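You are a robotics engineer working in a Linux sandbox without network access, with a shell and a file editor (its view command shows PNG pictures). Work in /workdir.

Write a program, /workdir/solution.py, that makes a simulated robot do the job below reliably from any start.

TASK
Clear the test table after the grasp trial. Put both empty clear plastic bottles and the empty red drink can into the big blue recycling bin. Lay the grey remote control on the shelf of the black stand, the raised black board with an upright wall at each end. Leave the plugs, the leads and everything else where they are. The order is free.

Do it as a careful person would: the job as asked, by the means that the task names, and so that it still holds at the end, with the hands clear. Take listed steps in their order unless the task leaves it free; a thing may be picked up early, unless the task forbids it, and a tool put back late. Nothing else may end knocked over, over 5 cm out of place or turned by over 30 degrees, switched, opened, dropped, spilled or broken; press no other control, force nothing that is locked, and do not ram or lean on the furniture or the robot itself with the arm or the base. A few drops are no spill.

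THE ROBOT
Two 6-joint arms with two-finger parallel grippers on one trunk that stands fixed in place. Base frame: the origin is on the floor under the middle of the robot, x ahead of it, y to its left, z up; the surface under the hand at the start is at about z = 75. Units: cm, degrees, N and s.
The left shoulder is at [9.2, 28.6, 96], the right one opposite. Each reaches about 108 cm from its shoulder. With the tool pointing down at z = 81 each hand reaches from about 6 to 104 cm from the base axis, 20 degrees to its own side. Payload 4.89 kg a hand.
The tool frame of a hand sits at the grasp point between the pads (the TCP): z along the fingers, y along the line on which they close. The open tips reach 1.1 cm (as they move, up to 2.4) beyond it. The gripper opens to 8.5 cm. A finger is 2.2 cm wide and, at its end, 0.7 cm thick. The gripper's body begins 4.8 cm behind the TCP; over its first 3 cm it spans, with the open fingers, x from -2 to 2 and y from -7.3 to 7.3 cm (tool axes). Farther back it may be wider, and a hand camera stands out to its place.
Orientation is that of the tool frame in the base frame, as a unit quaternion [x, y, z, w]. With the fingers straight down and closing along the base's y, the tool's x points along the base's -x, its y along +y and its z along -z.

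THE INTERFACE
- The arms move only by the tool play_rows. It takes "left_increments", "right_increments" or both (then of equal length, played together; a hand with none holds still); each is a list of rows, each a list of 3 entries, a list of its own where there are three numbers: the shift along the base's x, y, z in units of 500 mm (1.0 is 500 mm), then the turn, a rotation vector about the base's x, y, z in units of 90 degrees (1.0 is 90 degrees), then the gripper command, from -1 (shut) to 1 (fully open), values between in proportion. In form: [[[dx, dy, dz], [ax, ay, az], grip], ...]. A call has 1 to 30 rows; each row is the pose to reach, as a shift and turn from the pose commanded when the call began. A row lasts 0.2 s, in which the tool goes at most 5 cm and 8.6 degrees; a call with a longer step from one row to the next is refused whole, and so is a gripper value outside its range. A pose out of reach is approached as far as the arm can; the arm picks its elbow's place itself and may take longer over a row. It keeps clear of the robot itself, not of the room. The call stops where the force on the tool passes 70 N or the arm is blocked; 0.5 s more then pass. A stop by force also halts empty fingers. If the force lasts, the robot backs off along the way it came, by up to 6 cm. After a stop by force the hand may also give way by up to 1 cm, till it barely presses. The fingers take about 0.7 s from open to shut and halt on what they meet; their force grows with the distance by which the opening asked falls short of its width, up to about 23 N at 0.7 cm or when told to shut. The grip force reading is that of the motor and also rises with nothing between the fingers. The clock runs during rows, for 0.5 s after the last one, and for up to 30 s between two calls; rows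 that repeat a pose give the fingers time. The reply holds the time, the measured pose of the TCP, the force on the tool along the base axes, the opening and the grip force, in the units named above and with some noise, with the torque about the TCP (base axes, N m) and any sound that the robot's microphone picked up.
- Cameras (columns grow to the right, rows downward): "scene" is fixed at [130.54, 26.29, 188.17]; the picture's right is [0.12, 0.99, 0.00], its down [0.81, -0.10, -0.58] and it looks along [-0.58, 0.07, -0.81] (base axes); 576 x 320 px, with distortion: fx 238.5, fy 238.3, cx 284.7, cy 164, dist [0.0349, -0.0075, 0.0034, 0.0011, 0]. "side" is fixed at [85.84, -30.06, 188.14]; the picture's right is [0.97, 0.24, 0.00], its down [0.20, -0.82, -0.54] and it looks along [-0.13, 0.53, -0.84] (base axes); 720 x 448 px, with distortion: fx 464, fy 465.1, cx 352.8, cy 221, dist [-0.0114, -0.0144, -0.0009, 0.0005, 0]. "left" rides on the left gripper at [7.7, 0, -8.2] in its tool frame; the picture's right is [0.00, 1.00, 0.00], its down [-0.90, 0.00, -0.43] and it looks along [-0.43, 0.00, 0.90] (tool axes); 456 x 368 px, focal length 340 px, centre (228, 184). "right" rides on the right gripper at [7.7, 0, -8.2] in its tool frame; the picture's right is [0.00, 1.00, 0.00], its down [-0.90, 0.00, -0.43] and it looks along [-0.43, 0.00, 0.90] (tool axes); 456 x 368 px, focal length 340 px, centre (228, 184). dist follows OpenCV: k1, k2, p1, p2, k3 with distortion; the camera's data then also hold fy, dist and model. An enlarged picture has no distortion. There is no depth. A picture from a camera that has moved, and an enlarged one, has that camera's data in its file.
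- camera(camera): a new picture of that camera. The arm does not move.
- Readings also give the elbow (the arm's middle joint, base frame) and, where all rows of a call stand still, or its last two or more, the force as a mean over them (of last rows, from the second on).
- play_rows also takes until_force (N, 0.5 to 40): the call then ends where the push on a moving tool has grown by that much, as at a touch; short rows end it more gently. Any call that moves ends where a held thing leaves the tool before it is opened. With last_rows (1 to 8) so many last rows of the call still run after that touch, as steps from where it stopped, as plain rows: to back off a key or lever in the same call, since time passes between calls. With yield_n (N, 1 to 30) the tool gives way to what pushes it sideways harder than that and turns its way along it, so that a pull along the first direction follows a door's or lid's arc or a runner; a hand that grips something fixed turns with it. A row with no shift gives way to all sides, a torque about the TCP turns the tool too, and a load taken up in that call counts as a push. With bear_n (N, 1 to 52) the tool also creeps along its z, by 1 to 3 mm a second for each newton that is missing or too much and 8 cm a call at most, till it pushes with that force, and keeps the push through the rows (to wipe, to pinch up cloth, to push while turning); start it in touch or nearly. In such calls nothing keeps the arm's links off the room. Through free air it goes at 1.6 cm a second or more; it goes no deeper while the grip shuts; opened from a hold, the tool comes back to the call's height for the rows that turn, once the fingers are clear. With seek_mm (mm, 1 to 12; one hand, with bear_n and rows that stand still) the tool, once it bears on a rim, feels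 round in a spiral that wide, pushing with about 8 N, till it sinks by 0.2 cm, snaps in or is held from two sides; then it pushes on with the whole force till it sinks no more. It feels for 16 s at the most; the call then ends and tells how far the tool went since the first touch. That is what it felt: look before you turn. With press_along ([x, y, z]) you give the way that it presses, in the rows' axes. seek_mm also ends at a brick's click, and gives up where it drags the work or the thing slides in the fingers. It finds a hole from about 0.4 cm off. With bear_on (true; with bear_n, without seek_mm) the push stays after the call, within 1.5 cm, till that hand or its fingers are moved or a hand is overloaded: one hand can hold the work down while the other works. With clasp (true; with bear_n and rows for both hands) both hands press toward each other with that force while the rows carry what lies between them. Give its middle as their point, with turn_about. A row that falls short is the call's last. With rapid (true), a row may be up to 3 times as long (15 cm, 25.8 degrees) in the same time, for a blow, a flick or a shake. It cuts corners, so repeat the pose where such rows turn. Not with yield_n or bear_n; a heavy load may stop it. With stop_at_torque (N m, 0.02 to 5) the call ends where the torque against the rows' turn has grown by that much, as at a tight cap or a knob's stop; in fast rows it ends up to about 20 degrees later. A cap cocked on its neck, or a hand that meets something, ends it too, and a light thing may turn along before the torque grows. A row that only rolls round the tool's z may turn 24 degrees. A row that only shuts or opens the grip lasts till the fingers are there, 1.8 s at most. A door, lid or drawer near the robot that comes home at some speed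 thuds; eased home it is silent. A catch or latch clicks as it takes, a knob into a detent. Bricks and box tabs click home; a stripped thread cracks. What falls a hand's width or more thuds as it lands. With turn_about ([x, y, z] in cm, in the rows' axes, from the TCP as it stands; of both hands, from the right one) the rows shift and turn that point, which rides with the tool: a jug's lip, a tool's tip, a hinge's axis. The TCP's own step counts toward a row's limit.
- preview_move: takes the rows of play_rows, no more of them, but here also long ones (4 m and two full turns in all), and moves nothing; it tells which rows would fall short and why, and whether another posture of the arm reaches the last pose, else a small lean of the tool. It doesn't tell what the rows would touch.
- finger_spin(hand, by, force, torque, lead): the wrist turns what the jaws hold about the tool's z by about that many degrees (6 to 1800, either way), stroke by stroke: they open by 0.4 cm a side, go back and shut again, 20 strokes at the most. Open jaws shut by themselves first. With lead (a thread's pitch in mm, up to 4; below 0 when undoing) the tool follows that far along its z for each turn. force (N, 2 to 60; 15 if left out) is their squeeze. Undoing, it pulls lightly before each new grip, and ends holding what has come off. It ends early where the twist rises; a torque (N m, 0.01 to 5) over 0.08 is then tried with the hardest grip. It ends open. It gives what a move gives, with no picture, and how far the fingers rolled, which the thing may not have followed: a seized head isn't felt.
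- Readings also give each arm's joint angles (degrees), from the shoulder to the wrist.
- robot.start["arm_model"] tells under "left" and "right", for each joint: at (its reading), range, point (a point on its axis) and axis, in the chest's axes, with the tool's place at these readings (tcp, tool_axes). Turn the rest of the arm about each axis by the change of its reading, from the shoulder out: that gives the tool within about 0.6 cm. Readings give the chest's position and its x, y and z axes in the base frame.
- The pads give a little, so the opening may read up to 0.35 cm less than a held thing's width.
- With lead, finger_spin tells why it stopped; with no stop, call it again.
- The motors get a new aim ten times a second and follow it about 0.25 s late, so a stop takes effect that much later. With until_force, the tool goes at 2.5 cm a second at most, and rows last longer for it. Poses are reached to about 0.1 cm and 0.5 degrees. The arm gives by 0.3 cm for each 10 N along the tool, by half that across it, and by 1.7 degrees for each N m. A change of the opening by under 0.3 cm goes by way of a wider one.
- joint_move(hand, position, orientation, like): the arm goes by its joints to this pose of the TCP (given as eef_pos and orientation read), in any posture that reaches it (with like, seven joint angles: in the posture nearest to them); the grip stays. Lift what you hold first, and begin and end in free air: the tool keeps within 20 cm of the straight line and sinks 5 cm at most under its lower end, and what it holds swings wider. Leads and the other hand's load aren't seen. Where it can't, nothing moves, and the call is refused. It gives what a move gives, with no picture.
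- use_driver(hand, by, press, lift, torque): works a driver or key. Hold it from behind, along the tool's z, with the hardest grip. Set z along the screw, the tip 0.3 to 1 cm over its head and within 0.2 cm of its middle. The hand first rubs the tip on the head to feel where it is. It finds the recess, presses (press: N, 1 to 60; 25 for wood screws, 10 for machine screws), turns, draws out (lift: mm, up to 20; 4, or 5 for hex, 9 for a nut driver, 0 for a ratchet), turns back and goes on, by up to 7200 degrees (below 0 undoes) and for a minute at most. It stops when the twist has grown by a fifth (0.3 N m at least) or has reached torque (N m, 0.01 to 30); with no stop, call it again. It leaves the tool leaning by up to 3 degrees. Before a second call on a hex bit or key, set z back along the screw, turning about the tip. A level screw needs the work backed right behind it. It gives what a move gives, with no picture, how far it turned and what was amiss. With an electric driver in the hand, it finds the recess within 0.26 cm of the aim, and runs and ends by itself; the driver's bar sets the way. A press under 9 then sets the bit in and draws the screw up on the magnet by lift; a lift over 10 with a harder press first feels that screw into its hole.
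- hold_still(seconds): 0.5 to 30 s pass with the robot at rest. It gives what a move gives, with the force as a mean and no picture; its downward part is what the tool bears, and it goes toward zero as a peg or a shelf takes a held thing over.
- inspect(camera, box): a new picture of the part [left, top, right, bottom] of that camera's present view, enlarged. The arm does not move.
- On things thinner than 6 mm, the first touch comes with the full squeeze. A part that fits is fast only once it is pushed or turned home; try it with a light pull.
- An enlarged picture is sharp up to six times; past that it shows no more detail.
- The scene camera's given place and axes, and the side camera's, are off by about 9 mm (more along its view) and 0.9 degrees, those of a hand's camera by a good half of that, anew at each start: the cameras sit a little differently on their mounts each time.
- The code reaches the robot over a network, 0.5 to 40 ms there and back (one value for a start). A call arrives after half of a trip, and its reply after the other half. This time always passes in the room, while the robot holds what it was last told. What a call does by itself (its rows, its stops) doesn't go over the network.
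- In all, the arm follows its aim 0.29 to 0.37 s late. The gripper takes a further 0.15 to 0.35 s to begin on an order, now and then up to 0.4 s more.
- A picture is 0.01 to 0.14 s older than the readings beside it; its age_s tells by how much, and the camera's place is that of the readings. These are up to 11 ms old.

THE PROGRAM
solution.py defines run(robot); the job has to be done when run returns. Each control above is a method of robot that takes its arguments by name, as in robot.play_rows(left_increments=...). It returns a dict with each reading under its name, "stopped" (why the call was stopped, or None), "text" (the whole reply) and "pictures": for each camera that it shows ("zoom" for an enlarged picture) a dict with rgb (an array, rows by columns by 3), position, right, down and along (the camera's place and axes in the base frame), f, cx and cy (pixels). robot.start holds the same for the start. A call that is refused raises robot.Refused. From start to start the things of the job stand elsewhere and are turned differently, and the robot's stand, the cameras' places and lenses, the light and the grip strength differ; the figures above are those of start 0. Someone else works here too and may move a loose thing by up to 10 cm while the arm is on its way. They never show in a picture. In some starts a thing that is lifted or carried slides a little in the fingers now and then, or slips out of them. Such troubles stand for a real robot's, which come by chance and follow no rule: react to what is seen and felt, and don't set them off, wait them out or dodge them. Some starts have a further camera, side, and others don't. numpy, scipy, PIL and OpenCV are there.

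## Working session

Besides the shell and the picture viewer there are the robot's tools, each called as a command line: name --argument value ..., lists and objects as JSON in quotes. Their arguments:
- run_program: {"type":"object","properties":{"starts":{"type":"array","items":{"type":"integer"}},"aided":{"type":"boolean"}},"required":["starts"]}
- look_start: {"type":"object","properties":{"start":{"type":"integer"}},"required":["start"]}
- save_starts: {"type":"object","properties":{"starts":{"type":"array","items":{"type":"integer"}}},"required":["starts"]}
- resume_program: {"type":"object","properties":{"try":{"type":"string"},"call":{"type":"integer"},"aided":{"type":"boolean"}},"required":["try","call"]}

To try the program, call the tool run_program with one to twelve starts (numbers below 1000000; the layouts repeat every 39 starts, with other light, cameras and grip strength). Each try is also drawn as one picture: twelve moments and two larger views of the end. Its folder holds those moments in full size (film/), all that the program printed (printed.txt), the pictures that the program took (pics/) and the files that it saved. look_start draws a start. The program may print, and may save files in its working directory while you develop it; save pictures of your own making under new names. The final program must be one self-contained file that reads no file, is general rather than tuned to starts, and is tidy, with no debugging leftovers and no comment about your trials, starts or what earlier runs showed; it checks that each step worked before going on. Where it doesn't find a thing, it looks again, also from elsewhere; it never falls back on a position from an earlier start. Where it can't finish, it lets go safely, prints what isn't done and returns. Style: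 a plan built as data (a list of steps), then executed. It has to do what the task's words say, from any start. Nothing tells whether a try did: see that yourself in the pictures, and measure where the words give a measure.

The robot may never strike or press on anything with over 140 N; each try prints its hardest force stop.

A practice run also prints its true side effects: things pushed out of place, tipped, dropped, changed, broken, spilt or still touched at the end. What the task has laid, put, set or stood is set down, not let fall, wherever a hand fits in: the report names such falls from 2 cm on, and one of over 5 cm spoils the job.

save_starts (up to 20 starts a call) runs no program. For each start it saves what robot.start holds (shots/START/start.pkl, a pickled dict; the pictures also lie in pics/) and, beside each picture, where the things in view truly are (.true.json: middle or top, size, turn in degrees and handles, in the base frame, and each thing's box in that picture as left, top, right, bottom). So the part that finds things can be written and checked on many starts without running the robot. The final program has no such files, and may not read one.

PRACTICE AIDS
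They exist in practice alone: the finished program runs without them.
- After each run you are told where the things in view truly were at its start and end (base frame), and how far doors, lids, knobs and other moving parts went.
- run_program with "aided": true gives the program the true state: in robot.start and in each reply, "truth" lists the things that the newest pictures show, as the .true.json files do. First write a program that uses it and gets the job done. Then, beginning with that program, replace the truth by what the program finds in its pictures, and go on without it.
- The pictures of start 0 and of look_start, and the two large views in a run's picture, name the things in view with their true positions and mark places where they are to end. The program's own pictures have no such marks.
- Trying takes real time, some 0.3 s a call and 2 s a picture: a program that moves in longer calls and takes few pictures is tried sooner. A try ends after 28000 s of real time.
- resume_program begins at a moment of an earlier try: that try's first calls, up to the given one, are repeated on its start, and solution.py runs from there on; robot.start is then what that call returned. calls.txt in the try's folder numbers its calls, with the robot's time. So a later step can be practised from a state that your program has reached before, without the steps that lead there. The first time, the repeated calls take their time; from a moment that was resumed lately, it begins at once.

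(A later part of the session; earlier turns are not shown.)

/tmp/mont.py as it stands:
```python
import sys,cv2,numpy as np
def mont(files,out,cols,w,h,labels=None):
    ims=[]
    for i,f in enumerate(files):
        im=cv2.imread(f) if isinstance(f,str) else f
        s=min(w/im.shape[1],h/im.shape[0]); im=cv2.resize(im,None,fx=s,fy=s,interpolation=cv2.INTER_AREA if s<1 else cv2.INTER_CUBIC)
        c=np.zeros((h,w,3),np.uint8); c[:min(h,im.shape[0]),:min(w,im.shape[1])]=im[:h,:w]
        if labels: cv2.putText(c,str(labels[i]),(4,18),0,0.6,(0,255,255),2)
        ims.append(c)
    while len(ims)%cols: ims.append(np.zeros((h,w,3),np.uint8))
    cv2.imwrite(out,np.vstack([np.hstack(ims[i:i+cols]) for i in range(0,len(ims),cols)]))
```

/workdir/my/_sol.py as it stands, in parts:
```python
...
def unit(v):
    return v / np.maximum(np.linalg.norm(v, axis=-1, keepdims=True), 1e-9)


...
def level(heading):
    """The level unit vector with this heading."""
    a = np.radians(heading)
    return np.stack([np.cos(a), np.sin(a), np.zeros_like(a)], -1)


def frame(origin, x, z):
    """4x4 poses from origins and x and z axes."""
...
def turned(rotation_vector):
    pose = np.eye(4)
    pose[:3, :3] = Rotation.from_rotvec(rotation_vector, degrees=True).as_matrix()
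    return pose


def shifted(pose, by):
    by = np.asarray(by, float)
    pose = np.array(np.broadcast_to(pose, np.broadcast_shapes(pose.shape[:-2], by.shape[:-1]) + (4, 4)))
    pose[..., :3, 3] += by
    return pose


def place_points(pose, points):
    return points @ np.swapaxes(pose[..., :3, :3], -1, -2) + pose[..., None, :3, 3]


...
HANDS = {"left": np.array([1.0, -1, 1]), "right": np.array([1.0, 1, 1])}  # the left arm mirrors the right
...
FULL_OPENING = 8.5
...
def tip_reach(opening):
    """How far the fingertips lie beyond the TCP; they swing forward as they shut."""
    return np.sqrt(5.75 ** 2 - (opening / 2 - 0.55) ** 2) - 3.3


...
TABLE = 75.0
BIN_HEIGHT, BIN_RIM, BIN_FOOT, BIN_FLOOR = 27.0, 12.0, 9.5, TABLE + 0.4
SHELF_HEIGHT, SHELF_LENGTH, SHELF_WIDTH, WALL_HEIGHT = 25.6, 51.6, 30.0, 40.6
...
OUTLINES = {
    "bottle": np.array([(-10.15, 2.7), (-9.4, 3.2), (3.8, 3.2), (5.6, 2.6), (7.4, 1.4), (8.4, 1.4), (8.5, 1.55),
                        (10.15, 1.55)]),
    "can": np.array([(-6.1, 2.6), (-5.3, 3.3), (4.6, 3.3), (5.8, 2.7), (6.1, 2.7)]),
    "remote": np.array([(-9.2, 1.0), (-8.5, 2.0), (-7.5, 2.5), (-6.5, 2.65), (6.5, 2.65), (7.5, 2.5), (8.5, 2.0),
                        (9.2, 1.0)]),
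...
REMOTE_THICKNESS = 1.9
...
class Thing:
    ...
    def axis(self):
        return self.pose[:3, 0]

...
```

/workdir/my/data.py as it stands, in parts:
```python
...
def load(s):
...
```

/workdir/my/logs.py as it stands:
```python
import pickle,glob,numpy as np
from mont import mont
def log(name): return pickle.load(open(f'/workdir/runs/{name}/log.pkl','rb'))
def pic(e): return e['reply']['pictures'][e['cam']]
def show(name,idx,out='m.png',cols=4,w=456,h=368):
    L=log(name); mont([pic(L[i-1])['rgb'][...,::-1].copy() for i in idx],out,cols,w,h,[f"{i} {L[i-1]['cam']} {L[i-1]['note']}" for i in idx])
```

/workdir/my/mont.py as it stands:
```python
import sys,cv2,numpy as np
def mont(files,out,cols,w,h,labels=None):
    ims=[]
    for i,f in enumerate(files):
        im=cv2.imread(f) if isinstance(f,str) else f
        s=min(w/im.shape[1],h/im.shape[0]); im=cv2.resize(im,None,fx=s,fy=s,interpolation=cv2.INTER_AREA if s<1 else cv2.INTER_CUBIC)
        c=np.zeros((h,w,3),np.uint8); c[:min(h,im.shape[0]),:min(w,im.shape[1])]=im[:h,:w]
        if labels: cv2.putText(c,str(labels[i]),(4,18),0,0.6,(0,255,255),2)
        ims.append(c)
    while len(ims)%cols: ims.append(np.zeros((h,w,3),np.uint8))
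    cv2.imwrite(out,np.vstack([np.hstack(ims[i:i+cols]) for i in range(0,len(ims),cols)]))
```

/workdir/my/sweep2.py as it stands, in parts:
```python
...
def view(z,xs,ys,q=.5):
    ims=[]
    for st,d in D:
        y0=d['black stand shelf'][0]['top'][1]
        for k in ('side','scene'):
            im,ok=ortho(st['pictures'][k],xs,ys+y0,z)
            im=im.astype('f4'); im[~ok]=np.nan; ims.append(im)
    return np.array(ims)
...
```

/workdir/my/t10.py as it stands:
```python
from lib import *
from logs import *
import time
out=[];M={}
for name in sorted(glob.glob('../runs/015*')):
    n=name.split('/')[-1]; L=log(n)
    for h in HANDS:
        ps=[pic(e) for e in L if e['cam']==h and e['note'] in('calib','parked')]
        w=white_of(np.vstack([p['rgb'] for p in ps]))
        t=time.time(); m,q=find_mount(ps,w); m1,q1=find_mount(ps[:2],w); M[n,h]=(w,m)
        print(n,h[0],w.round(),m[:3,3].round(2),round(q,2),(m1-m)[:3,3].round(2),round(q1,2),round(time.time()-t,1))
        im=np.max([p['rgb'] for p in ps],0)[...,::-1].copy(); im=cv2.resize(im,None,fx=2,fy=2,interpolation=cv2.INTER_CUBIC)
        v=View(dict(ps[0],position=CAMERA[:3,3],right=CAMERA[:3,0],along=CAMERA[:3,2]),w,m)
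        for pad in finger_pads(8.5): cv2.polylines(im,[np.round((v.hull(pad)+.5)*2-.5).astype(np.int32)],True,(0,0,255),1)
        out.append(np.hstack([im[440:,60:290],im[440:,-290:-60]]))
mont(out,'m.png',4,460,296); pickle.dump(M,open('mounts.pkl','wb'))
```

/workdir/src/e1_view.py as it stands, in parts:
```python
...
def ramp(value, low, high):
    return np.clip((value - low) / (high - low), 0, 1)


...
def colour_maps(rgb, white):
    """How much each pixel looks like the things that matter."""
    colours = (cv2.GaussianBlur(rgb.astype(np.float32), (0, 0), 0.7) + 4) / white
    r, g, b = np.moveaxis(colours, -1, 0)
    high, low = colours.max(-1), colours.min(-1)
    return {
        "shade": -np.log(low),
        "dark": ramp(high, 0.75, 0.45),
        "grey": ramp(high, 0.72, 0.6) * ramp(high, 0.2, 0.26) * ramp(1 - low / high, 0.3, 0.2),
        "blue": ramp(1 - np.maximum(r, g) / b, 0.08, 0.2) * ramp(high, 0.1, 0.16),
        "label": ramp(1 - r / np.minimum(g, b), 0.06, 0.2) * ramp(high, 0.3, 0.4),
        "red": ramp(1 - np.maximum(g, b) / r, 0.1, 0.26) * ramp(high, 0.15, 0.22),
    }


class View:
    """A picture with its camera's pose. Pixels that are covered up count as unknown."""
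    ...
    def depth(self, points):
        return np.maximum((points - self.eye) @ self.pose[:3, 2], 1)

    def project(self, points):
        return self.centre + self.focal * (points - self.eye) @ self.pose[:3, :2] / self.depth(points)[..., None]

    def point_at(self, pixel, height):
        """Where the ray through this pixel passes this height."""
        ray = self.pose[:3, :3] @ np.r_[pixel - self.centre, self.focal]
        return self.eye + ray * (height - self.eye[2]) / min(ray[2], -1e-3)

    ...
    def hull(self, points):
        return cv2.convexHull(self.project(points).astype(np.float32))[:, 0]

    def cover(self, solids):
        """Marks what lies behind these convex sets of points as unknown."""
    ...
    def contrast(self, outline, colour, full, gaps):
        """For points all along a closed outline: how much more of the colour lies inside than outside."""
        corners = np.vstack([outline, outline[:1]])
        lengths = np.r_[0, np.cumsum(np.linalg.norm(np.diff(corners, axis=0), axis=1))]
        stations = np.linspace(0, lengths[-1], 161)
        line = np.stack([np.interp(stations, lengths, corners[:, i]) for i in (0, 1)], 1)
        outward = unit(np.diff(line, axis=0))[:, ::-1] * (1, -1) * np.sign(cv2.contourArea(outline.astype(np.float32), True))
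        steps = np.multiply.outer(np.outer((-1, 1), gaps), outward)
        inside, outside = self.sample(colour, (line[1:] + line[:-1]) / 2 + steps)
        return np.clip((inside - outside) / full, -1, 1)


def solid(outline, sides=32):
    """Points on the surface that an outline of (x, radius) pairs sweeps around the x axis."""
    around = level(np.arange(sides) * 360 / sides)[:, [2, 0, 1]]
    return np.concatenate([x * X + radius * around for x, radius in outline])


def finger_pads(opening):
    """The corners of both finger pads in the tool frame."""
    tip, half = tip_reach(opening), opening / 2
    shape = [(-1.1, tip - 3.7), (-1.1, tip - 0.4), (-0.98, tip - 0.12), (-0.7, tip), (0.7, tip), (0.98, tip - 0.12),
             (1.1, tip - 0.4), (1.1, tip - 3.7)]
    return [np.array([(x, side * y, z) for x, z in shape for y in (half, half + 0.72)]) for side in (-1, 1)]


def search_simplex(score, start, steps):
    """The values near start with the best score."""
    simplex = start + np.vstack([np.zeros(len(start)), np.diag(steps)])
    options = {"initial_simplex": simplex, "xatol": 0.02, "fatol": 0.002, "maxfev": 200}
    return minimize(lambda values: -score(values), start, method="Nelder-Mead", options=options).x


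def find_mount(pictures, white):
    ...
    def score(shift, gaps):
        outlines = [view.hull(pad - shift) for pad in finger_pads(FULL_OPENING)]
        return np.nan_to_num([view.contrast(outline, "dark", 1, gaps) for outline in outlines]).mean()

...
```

View /workdir/my/m.png

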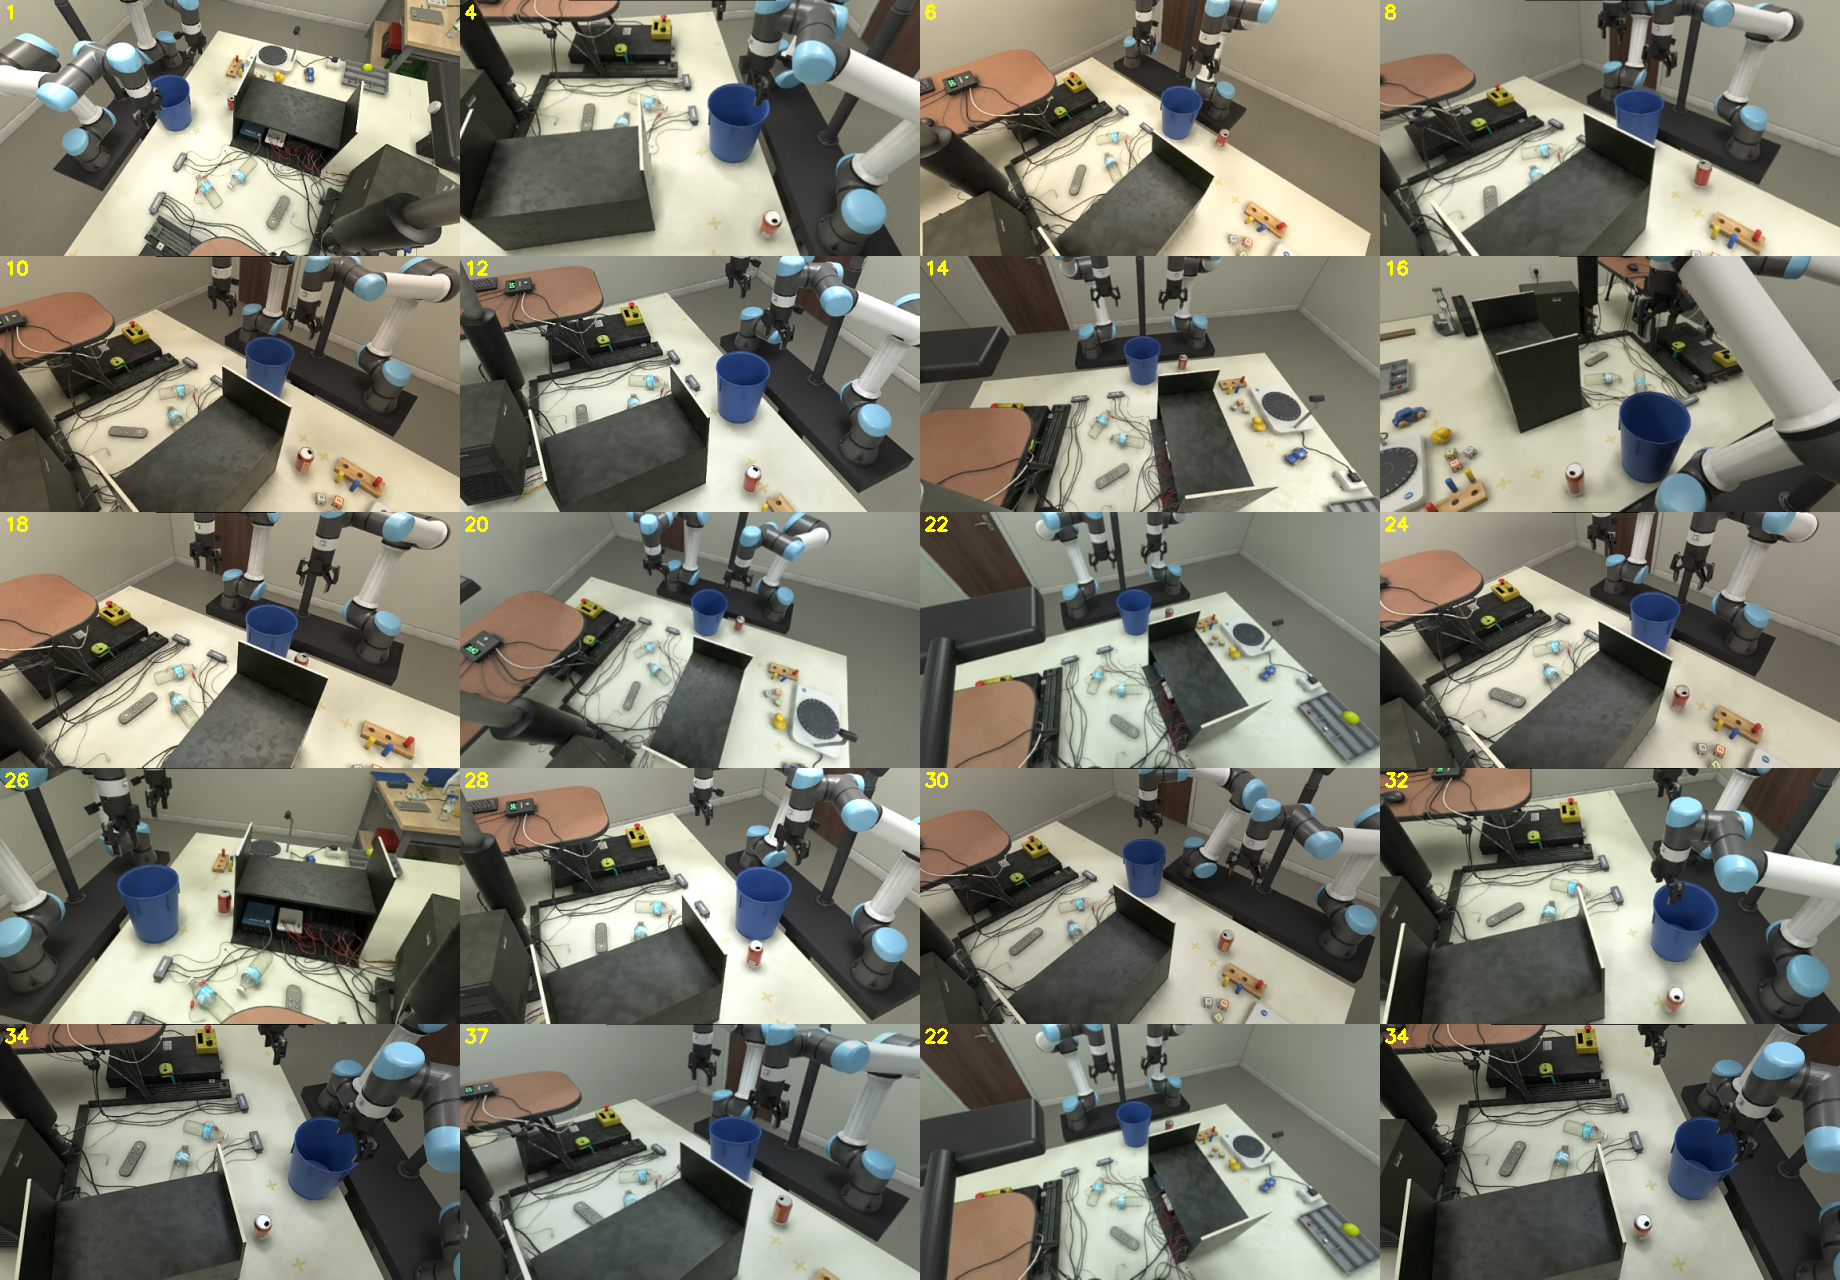

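```bash
cd /workdir; mv src/e1_view.py src/e_view.py; mv src/f_work.py src/h_work.py; cd my; export OMP_NUM_THREADS=1; python t10.py
```

```text
015_start0 l [248. 258. 231.] [ 0.35 -0.05 -0.07] 0.29 [-0.1  -0.27  0.26] 0.3 0.6
015_start0 r [185. 195. 174.] [ 0.34 -0.05  0.27] 0.34 [ 0.   -0.01 -0.04] 0.4 0.9
015_start1 l [225. 225. 196.] [-0.11  0.44 -0.68] 0.49 [0.12 0.04 0.4 ] 0.35 0.7
015_start1 r [257. 227. 189.] [-0.04  0.41 -0.82] 0.53 [ 0.   -0.01 -0.04] 0.42 0.7
015_start15 l [188. 185. 164.] [ 0.4  -0.44 -0.14] 0.36 [-0.03  0.45 -1.  ] 0.21 0.8
015_start15 r [220. 227. 212.] [ 0.13 -0.06  0.42] 0.26 [-0.1  -0.05 -0.2 ] 0.19 0.6
015_start21 l [193. 189. 161.] [-0.31  0.66 -0.21] 0.48 [0. 0. 0.] 0.47 0.7
015_start21 r [190. 191. 167.] [-0.1   0.18  0.79] 0.4 [ 0.01 -0.   -0.04] 0.37 0.7
015_start33 l [219. 219. 187.] [-0.34  0.42  0.36] 0.4 [-0.01 -0.01 -0.03] 0.43 0.8
015_start33 r [191. 202. 181.] [-0.26 -0.45  0.32] 0.26 [0.06 0.56 0.59] 0.35 0.9
015_start4 l [198. 208. 189.] [ 0.07 -0.03  0.12] 0.36 [-0.52 -0.56 -1.47] 0.27 0.6
015_start4 r [183. 189. 170.] [ 0.67 -0.52 -1.63] 0.28 [-0.06  0.44  1.11] 0.32 1.0
015_start7 l [252. 251. 218.] [ 0.12  0.01 -0.05] 0.4 [-0.12  0.07  0.35] 0.32 0.7
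015_start7 r [206. 221. 198.] [ 0.23  0.01 -0.48] 0.39 [ 0.   -0.01 -0.02] 0.45 0.7
015_start9 l [266. 263. 226.] [-0.01  0.15  0.26] 0.3 [-0.01  0.03 -0.07] 0.29 0.7
015_start9 r [224. 219. 187.] [-0.5   0.04 -0.1 ] 0.24 [-0.07 -0.32 -0.33] 0.43 0.6
```

View /workdir/my/m.png

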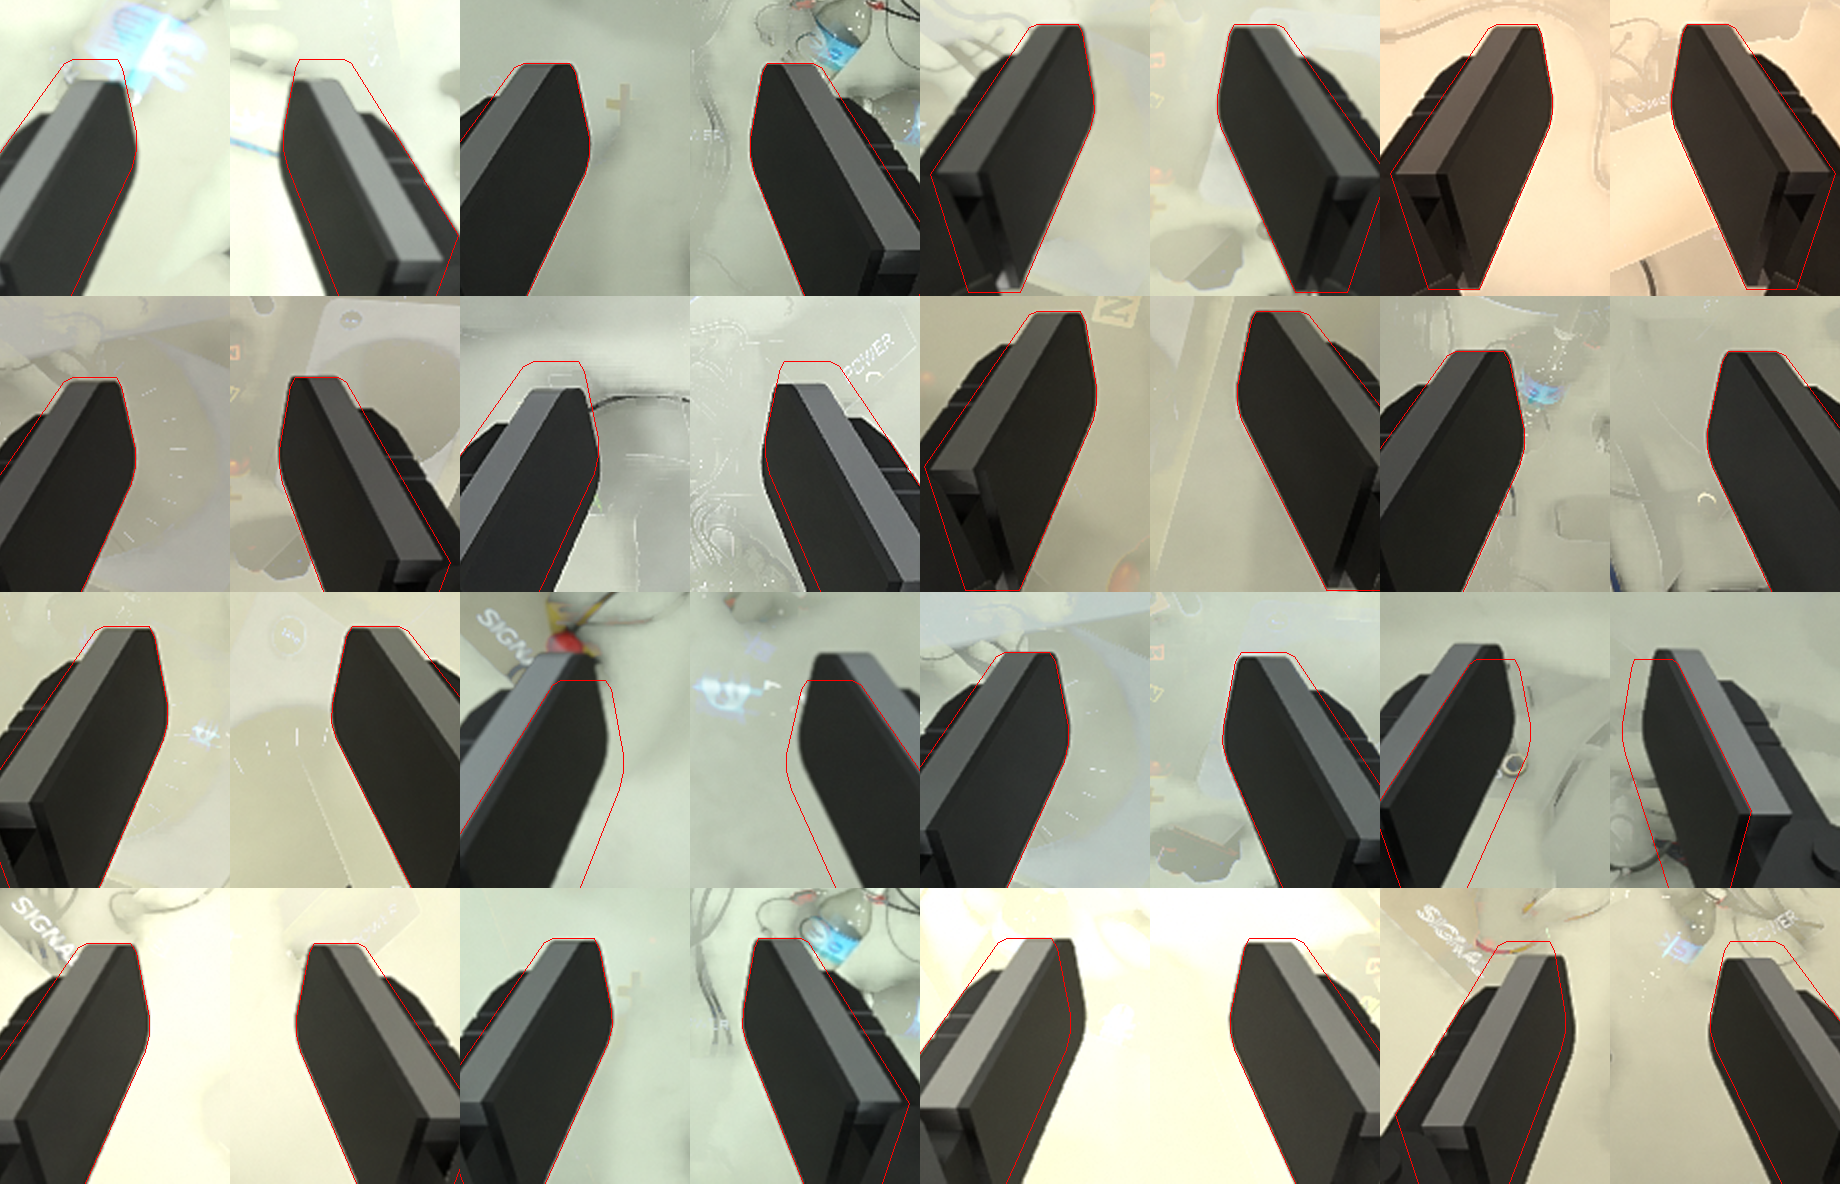

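```bash
cd /workdir; python - <<'E'
import re
s=open('src/e_view.py').read()
s=s.replace('''        return cv2.convexHull(self.project(points).astype(np.float32))[:, 0]
''','''        """The closed outline of a convex set of points."""
        corners = cv2.convexHull(self.project(points).astype(np.float32))[:, 0]
        return np.vstack([corners, corners[:1]])
''')
s=s.replace('''        """For points all along a closed outline: how much more of the colour lies inside than outside."""
        corners = np.vstack([outline, outline[:1]])
        lengths = np.r_[0, np.cumsum(np.linalg.norm(np.diff(corners, axis=0), axis=1))]''','''        """For points all along an outline: how much more of the colour lies inside than outside."""
        lengths = np.r_[0, np.cumsum(np.linalg.norm(np.diff(outline, axis=0), axis=1))]''').replace('corners[:, i]) for i','outline[:, i]) for i')
a=s.index('def finger_pads'); b=s.index('def search_simplex')
s=s[:a]+'''# The edge of an open finger's pad as its hand's camera sees it: x, y and z in the tool frame.
PAD_EDGE = np.array([(1.0, 4.85, 0.93), (1.0, 4.25, 0.93), (0.7, 4.25, 1.1), (-0.7, 4.25, 1.1), (-0.98, 4.25, 0.98),
                     (-1.1, 4.25, 0.7), (-1.1, 4.25, -0.8)])


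'''+s[b:]
s=s.replace('[view.hull(pad - shift) for pad in finger_pads(FULL_OPENING)]','[view.project(PAD_EDGE * mirror - shift) for mirror in HANDS.values()]')
s=s.replace('ramp(high, 0.75, 0.45)','ramp(high, 0.9, 0.2)').replace('"dark", 1, gaps','"dark", 0.8, gaps')
open('src/e_view.py','w').write(s)
E
cd my; export OMP_NUM_THREADS=1; sed -i 's/for pad in finger_pads(8.5): cv2.polylines(im,\[np.round((v.hull(pad)+.5)\*2-.5).astype(np.int32)\],True/for m_ in HANDS.values(): cv2.polylines(im,[np.round((v.project(PAD_EDGE*m_)+.5)*2-.5).astype(np.int32)],False/' t10.py; python t10.py
```

```text
015_start0 l [248. 258. 231.] [ 0.38 -0.4  -0.19] 0.93 [ 0.02 -0.01 -0.03] 0.68 0.8
015_start0 r [185. 195. 174.] [ 0.34 -0.03  0.26] 0.96 [-0.   -0.01 -0.  ] 0.97 0.5
015_start1 l [225. 225. 196.] [-0.12  0.43 -0.67] 0.98 [-0.01 -0.02 -0.02] 0.74 0.6
015_start1 r [257. 227. 189.] [-0.03  0.42 -0.81] 0.98 [ 0.   -0.   -0.02] 0.81 0.6
015_start15 l [188. 185. 164.] [ 0.41 -0.44 -0.14] 0.97 [-0.01  0.01 -0.04] 0.66 0.6
015_start15 r [220. 227. 212.] [ 0.16 -0.44  0.3 ] 0.9 [-0.    0.02 -0.04] 0.62 0.5
015_start21 l [193. 189. 161.] [-0.3   0.67 -0.2 ] 0.97 [-0.01 -0.   -0.  ] 0.97 0.5
015_start21 r [190. 191. 167.] [-0.09  0.2   0.79] 0.98 [ 0.   -0.01 -0.01] 0.95 0.7
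015_start33 l [219. 219. 187.] [-0.34  0.42  0.35] 0.96 [-0.  0.  0.] 0.95 0.7
015_start33 r [191. 202. 181.] [-0.22  0.16  0.96] 0.91 [ 0.   -0.01 -0.  ] 0.91 0.7
015_start4 l [198. 208. 189.] [ 0.06 -0.05  0.13] 0.95 [-0.5  -0.51 -1.44] 0.69 0.7
015_start4 r [183. 189. 170.] [ 0.58 -0.02 -0.55] 0.89 [ 0.01 -0.03  0.04] 0.76 0.6
015_start7 l [252. 251. 218.] [ 0.13  0.02 -0.07] 0.97 [ 0.02 -0.01 -0.02] 0.72 0.8
015_start7 r [206. 221. 198.] [ 0.23  0.02 -0.5 ] 0.96 [-0.    0.    0.01] 0.98 1.0
015_start9 l [266. 263. 226.] [-0.13  0.09 -0.12] 0.94 [-0.   -0.01  0.01] 0.94 0.7
015_start9 r [224. 219. 187.] [-0.58 -0.26 -0.39] 0.95 [ 0.   -0.01  0.01] 0.98 0.8
```

```bash
cd /workdir; cat > src/f_find.py <<'E'


# ---------------------------------------------------------------- finding things in pictures

SOLIDS = {
    "bottle": solid(OUTLINES["bottle"][:5], 24),
    "can": solid(OUTLINES["can"], 24),
    "remote": np.array([(x, side * y, z) for x, y in OUTLINES["remote"] for side in (-1, 1) for z in (-0.6, 0.75)]),
    "bin": solid([(0, BIN_FOOT), (BIN_HEIGHT - 0.8, BIN_RIM), (BIN_HEIGHT, BIN_RIM - 0.1)], 48),
}
COLOURS = {"bottle": "label", "can": "red", "remote": "grey", "bin": "blue"}
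BANDS = {"bottle": (-0.1, 3.9, 3.2), "can": (-5.3, 4.9, 3.3)}  # the coloured part of the wall: x from, x to, radius
PATCH_AREAS = {"bottle": (4, 50), "can": (12, 130), "remote": (35, 220)}  # square cm


def band_outline(view, pose, start, end, radius):
    """The outline of the visible side of a cylinder's wall."""
    _, y, z = (view.eye - pose[:3, 3]) @ pose[:3, :3]
    spread = np.arccos(min(radius / np.hypot(y, z), 0.99))
    arc = radius * level(np.degrees(np.arctan2(z, y) + np.linspace(-spread, spread, 13)))[:, [2, 0, 1]]
    return view.project(place_points(pose, np.vstack([arc + start * X, arc[::-1] + end * X, arc[:1] + start * X])))


def cues(view, kind, pose, gaps):
    """The contrast along a thing's outlines, in its own colour and in shade. gaps: cm to either side of them."""
    gaps = np.maximum(np.multiply(gaps, view.focal / view.depth(pose[:3, 3])), 1)
    hull = view.hull(place_points(pose, SOLIDS[kind]))
    if kind == "remote" and pose[2, 3] > TABLE + SHELF_HEIGHT:
        return [view.contrast(hull, "shade", -0.3, gaps)] * 2
    band = band_outline(view, pose, *BANDS[kind]) if kind in BANDS else hull
    return [view.contrast(band, COLOURS[kind], 1, gaps), view.contrast(hull, "shade", 0.2 if kind == "bottle" else 0.6, gaps)]


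def agreement(views, kind, pose, gaps):
    return sum(np.nansum(cue) / cue.size for view in views for cue in cues(view, kind, pose, gaps))


def quality(views, kind, pose):
    """How much of the outlines in view is borne out, in colour and in shade; little when most of them is hidden."""
    values = np.concatenate([cues(view, kind, pose, (0.3, 0.6)) for view in views], 1)
    return np.nansum(values, (1, 2)) / np.maximum(np.isfinite(values).sum((1, 2)), 0.5 * values[0, :2].size)


def moved(pose, values):
    """The pose shifted by x and y and, given a third value, turned about the vertical."""
    turn = turned(6 * values[2] * Z) if len(values) > 2 else np.eye(4)
    return shifted(turn @ shifted(pose, -pose[:3, 3]), pose[:3, 3] + (values[0], values[1], 0))


def fit(views, thing):
    """The thing slid and turned on its support until its outlines agree best with the views."""
    pose, free = thing.pose, 2 if thing.standing else 3
    for gaps, step in (((0.4, 0.9, 1.6), 0.8), ((0.1, 0.25, 0.5), 0.2)):
        values = search_simplex(lambda v: agreement(views, thing.kind, moved(pose, v), gaps), np.zeros(free), [step] * free)
        pose = moved(pose, values)
    return Thing(thing.kind, pose)


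def patches(view, kind):
    """The middles (pixels) of the patches of a kind's colour that are about as large as it would be."""
    scale = view.focal / view.depth(view.point_at(view.centre, TABLE + 3))
    mask = (view.maps[COLOURS[kind]] > 0.5).astype(np.uint8)
    for operation, size in ((cv2.MORPH_CLOSE, 0.3), (cv2.MORPH_OPEN, 1.8)) if kind == "remote" else ((cv2.MORPH_CLOSE, 1.2),):
        mask = cv2.morphologyEx(mask, operation, cv2.getStructuringElement(cv2.MORPH_ELLIPSE, [int(size * scale) | 1] * 2))
    _, _, stats, middles = cv2.connectedComponentsWithStats(mask)
    for pixels, middle in zip(stats[1:, cv2.CC_STAT_AREA], middles[1:]):
        area = pixels * (view.depth(view.point_at(middle, TABLE + 3)) / view.focal) ** 2
        if PATCH_AREAS[kind][0] < area < 2 * PATCH_AREAS[kind][1]:
            yield middle


def guesses(view, kind, pixel, floor):
    """The ways in which a thing may lie or stand on this floor, with its colour at this pixel."""
    offset = np.mean(BANDS[kind][:2]) if kind in BANDS else 0
    point = view.point_at(pixel, floor + (BANDS[kind][2] if kind in BANDS else REMOTE_THICKNESS / 2))
    lying = [frame(point - offset * axis, axis, Z) for axis in level(np.arange(0, 360 if kind == "bottle" else 180, 15.0))]
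    groups = [lying[:12], lying[12:]] if kind == "bottle" else [lying]
    poses = [max(group, key=lambda pose: agreement([view], kind, pose, (0.4, 0.9, 1.6))) for group in groups]
    if kind in BANDS:
        point = view.point_at(pixel, floor + OUTLINES[kind][-1, 0] + offset)
        poses.append(frame(point + 2.5 * unit((point - view.eye) * (1, 1, 0)) - offset * Z, Z, X))
    return [Thing(kind, pose) for pose in poses]
E
cd my; export OMP_NUM_THREADS=1; cat > ev.py <<'E'
from lib import *
from logs import *
import time,sys
KINDS={'drink can':'can','water bottle':'bottle','remote control':'remote'}
def things_of(truth):
    out=[]
    for t in truth:
        k=KINDS.get(t['name'])
        if not k: continue
        c=np.array(t['centre']); st=k!='remote' and(t['tilt']<30 or t['tilt']>150)
        th=Thing(k,frame(c,Z,X) if st else frame(c,level(t['yaw']-(0. if k=='remote' else 90.)),Z)); th.tilt=t['tilt']; out.append(th)
    return out
M=pickle.load(open('mounts.pkl','rb'))
def toolpose(r,h):
    p=np.eye(4); p[:3,:3]=Rotation.from_quat(r[h+'_orientation']).as_matrix(); p[:3,3]=r[h+'_eef_pos']; return p
def mkview(n,e):
    h=e['cam']; v=View(pic(e),*M[n,h]); r=e['readings']; half=r[h+'_opening']/2; tip=tip_reach(2*half)
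    v.cover([place_points(toolpose(r,h),np.array([(x,s*(half+y),tip+z) for x in(-1.25,1.25) for y,z in((-0.1,0.15),(0.9,0.15),(-0.1,-5),(3.4,-5))])) for s in(-1,1)])
    return v
def err(a,b):
    d=(a.middle-b.middle); ang=0 if a.standing else (np.degrees(np.arctan2(a.axis[1],a.axis[0])-np.arctan2(b.axis[1],b.axis[0]))+180)%360-180
    if a.kind!='bottle': ang=(ang+90)%180-90
    return d,ang
def draw(v,e,things,col=(0,0,255),im=None,s=1):
    if im is None: im=cv2.resize(pic(e)['rgb'][...,::-1].copy(),None,fx=s,fy=s,interpolation=cv2.INTER_CUBIC)
    for t in things:
        for o in [v.hull(place_points(t.pose,SOLIDS[t.kind]))]+([band_outline(v,t.pose,*BANDS[t.kind])] if t.kind in BANDS else []):
            cv2.polylines(im,[np.round((o+.5)*s-.5).astype(np.int32)],False,col,1)
    return im
E
cat > t11.py <<'E'
from ev import *
rows=[]
for name in sorted(glob.glob('../runs/015*')):
    n=name.split('/')[-1]; L=log(n)
    for i,e in enumerate(L):
        if e['cam']=='scene' or e['note'] not in('','hover','calib','shelf'): continue
        v=mkview(n,e); b=[t['centre'] for t in e['reply']['truth'] if t['name']=='recycling bin']
        for t in things_of(e['reply']['truth']):
            if b and np.linalg.norm(t.middle[:2]-b[0][:2])<9: continue
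            u=v.project(t.middle)
            if not(60<u[0]<400 and 20<u[1]<330): continue
            f=fit([v],t); d,a=err(f,t); q=quality([v],t.kind,f.pose); dep=v.depth(t.middle)
            rows.append((t.kind+('S' if t.standing else 'L'),e['note'],dep,*d[:2],a,*q,*(d@v.pose[:3,:2]),d@t.axis,n,i+1,e['cam']))
pickle.dump(rows,open('rows.pkl','wb'))
for k in sorted({r[0] for r in rows}):
    for note in('calib','','hover'):
        R=np.array([r[2:11] for r in rows if r[0]==k and r[1]==note])
        if not len(R): continue
        D=np.hypot(R[:,1],R[:,2])
        print(f'{k:8s}{note:6s}n={len(R):3d} dep {np.median(R[:,0]):.0f} err med {np.median(D):.2f} p90 {np.percentile(D,90):.2f} max {D.max():.2f} ang med {np.median(abs(R[:,3])):.1f} max {abs(R[:,3]).max():.1f} q {np.percentile(R[:,4],[0,10,50]).round(2)} {np.percentile(R[:,5],[0,10,50]).round(2)} bias cam {np.median(R[:,6:8],0).round(2)} axis {np.median(R[:,8]):.2f}')
E
python t11.py
```

```text
bottleL calib n= 60 dep 44 err med 0.66 p90 0.95 max 1.15 ang med 0.6 max 3.4 q [0.63 0.69 0.86] [0.38 0.47 0.62] bias cam [ 0.1 -0. ] axis 0.01
bottleL       n= 17 dep 32 err med 0.64 p90 0.82 max 0.95 ang med 0.3 max 1.0 q [0.7  0.84 0.87] [0.38 0.41 0.57] bias cam [ 0.19 -0.12] axis 0.40
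bottleL hover n= 16 dep 24 err med 0.66 p90 0.92 max 1.09 ang med 0.6 max 7.2 q [0.41 0.46 0.69] [0.19 0.19 0.52] bias cam [-0.02  0.47] axis -0.02
bottleS       n= 12 dep 32 err med 0.35 p90 0.45 max 0.49 ang med 0.0 max 0.0 q [0.37 0.49 0.62] [0.53 0.62 0.71] bias cam [-0.    0.16] axis 0.00
bottleS hover n= 12 dep 28 err med 0.20 p90 0.25 max 0.26 ang med 0.0 max 0.0 q [0. 0. 0.] [0.55 0.59 0.78] bias cam [0.09 0.11] axis 0.00
canL          n=  6 dep 41 err med 0.60 p90 1.13 max 1.44 ang med 0.7 max 2.5 q [0.53 0.56 0.68] [0.37 0.39 0.48] bias cam [-0.48  0.31] axis 0.47
canL    hover n=  3 dep 20 err med 0.99 p90 1.20 max 1.26 ang med 0.2 max 1.7 q [0.59 0.6  0.63] [0.57 0.57 0.59] bias cam [ 0.14 -0.73] axis 0.95
canS    calib n=  6 dep 59 err med 1.71 p90 3.71 max 3.93 ang med 0.0 max 0.0 q [0.   0.33 0.73] [0.   0.19 0.67] bias cam [ 0.35 -0.14] axis 0.00
canS          n= 22 dep 32 err med 0.93 p90 1.16 max 1.43 ang med 0.0 max 0.0 q [0.14 0.32 0.66] [0.23 0.36 0.4 ] bias cam [ 0.43 -0.05] axis 0.00
canS    hover n= 11 dep 21 err med 1.04 p90 1.10 max 1.12 ang med 0.0 max 0.0 q [0.16 0.47 0.63] [0.05 0.11 0.45] bias cam [0.04 0.67] axis 0.00
remoteL calib n= 10 dep 73 err med 0.50 p90 0.89 max 1.18 ang med 0.4 max 1.1 q [0.59 0.83 0.91] [0.59 0.64 0.83] bias cam [-0.14 -0.16] axis 0.04
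remoteL       n= 31 dep 32 err med 0.16 p90 0.32 max 0.60 ang med 0.4 max 3.9 q [0.26 0.45 0.61] [0.44 0.45 0.52] bias cam [ 0.03 -0.02] axis -0.01
remoteL hover n= 16 dep 19 err med 0.16 p90 0.48 max 0.77 ang med 0.3 max 1.5 q [0.33 0.38 0.55] [0.44 0.51 0.64] bias cam [-0.06  0.02] axis 0.07
```

```bash
cd /workdir/my; export OMP_NUM_THREADS=1; cat > t12.py <<'E'
from ev import *
def crop(n,i,kind,size=110):
    e=log(n)[i-1]; v=mkview(n,e); ts=[t for t in things_of(e['reply']['truth']) if t.kind==kind]
    t=min(ts,key=lambda t:np.linalg.norm(v.project(t.middle)-v.centre))
    im=draw(v,e,[t],(0,200,0),s=2); im=draw(v,e,[fit([v],t)],im=im,s=2)
    c=(v.project(t.middle)*2).astype(int); im=cv2.copyMakeBorder(im,400,400,400,400,0)
    return im[c[1]+400-2*size:c[1]+400+2*size,c[0]+400-2*size:c[0]+400+2*size]
if __name__=='__main__':
    rows=pickle.load(open('rows.pkl','rb')); ims=[];lab=[]
    for k,note,cnt in(('bottleL','',4),('canS','',4),('canL','',2),('remoteL','',2)):
        R=[r for r in rows if r[0]==k and r[1]==note]
        R=R[::len(R)//cnt][:cnt] if k!='remoteL' else sorted(R,key=lambda r:r[6])[:2]
        for r in R: ims.append(crop(r[-3],r[-2],k[:-1])); lab.append(f'{r[-3][4:]} {r[-2]} q{r[6]:.2f} {r[7]:.2f}')
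    mont(ims,'m.png',4,440,440,lab)
E
python t12.py
```

```text
(no output)
```

View /workdir/my/m.png

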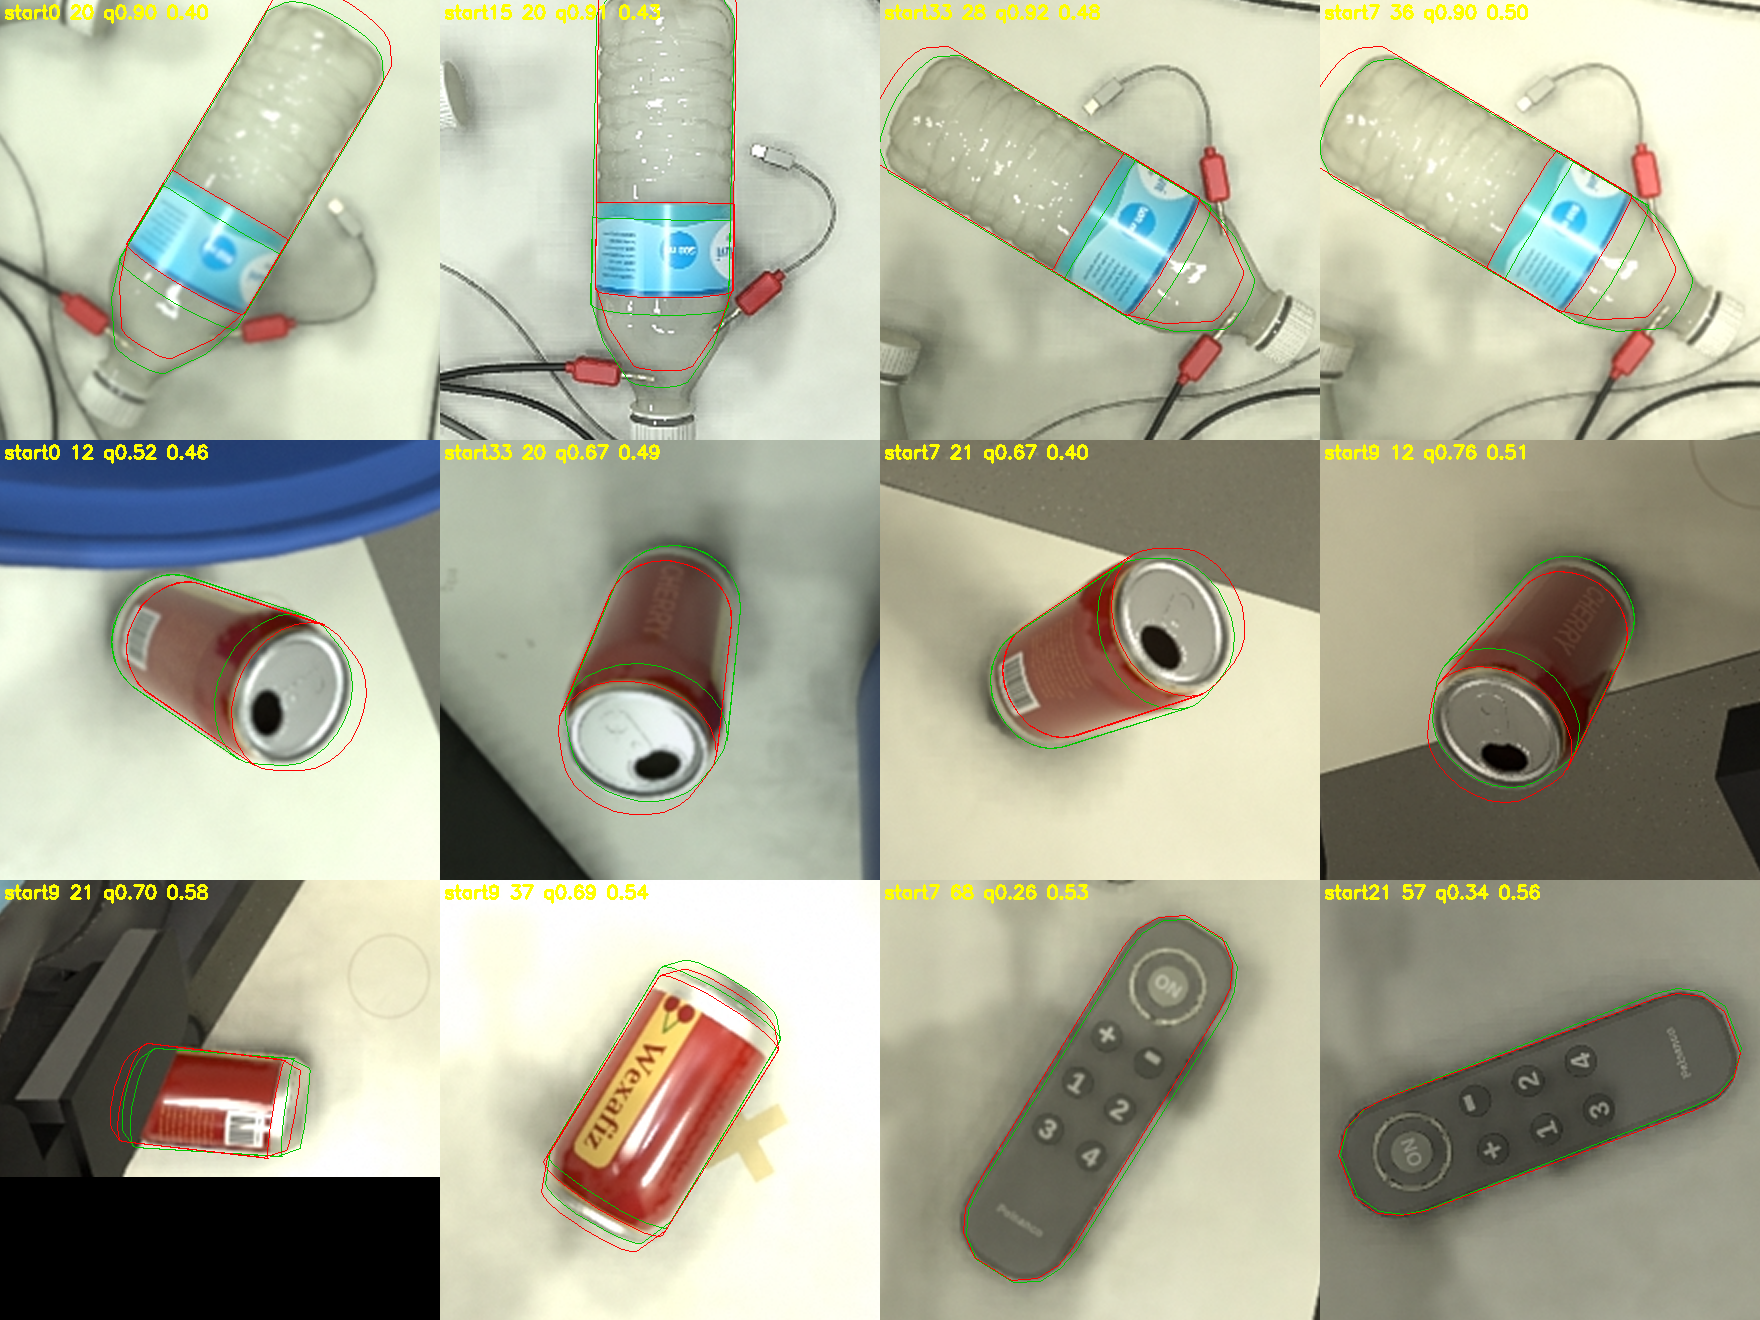

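```bash
cd /workdir/my; export OMP_NUM_THREADS=1; cat > t13.py <<'E'
from ev import *
import _sol
rows=pickle.load(open('rows.pkl','rb')); res={}
for n in sorted({r[-3] for r in rows}):
  L=log(n)
  for i in sorted({r[-2] for r in rows if r[-3]==n and r[0][:3] in('bot','can') and r[2]<50}):
    e=L[i-1]; v=mkview(n,e)
    for t in things_of(e['reply']['truth']):
        u=v.project(t.middle)
        if t.kind=='remote' or not(100<u[0]<360 and 80<u[1]<280) or v.depth(t.middle)>50 or (t.standing and (t.tilt>5 or t.middle[2]>85.3 or t.kind=='can' and t.middle[2]>81.3)): continue
        def sc(p,g): return np.nansum(v.contrast(band_outline(v,t.pose,*p),COLOURS[t.kind],1,np.array(g)*v.focal/v.depth(t.middle)))/480
        p=np.array(BANDS[t.kind]); p=max([p+(a,b,0) for a in np.arange(-1,1.6,.25) for b in np.arange(-1,1.6,.25)],key=lambda p:sc(p,(.15,.3,.5)))
        p=search_simplex(lambda p:sc(p,(.1,.2,.3)),p,[.1]*3)
        if sc(p,(.2,.3,.5))>0.4: res.setdefault((t.kind,t.standing,0 if t.standing or t.kind=='can' else round(t.middle[0])),[]).append(p)
for k,R in res.items(): print(k,len(R),np.median(R,0).round(2),np.std(R,0).round(2), np.round(R,1)[:,:2].tolist() if len(R)<14 else '')
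ims=[]
for name in sorted(glob.glob('../runs/015*')):
    ims+=[pic(e)['rgb'][...,::-1].copy() for e in log(name.split('/')[-1]) if e['note']=='shelf']
L=log('015_start4'); ims.append(pic(L[59])['rgb'][...,::-1].copy())
mont(ims,'m.png',4,380,307)
E
python t13.py
```

```text
('bottle', np.False_, 69) 33 [-0.84  3.2   3.13] [0.16 0.16 0.1 ] 
('bottle', np.False_, 83) 18 [0.37 4.59 3.14] [0.32 0.14 0.05] 
('can', np.True_, 0) 29 [-4.44  5.71  2.99] [0.85 0.12 0.07] 
('bottle', np.True_, 0) 12 [-0.99  2.91  2.99] [0.58 0.67 0.1 ] [[-1.0, 2.8], [-1.0, 2.9], [-1.0, 3.0], [0.2, 4.3], [-1.3, 2.7], [0.3, 4.4], [-1.0, 2.9], [-1.1, 2.8], [0.0, 4.1], [-1.2, 2.6], [-1.3, 2.6], [-0.0, 4.0]]
('can', np.False_, 0) 6 [-4.35  5.36  3.13] [0.55 0.61 0.03] [[-5.4, 4.2], [-5.3, 4.2], [-4.2, 5.4], [-4.5, 5.6], [-4.1, 5.4], [-4.1, 5.3]]
```

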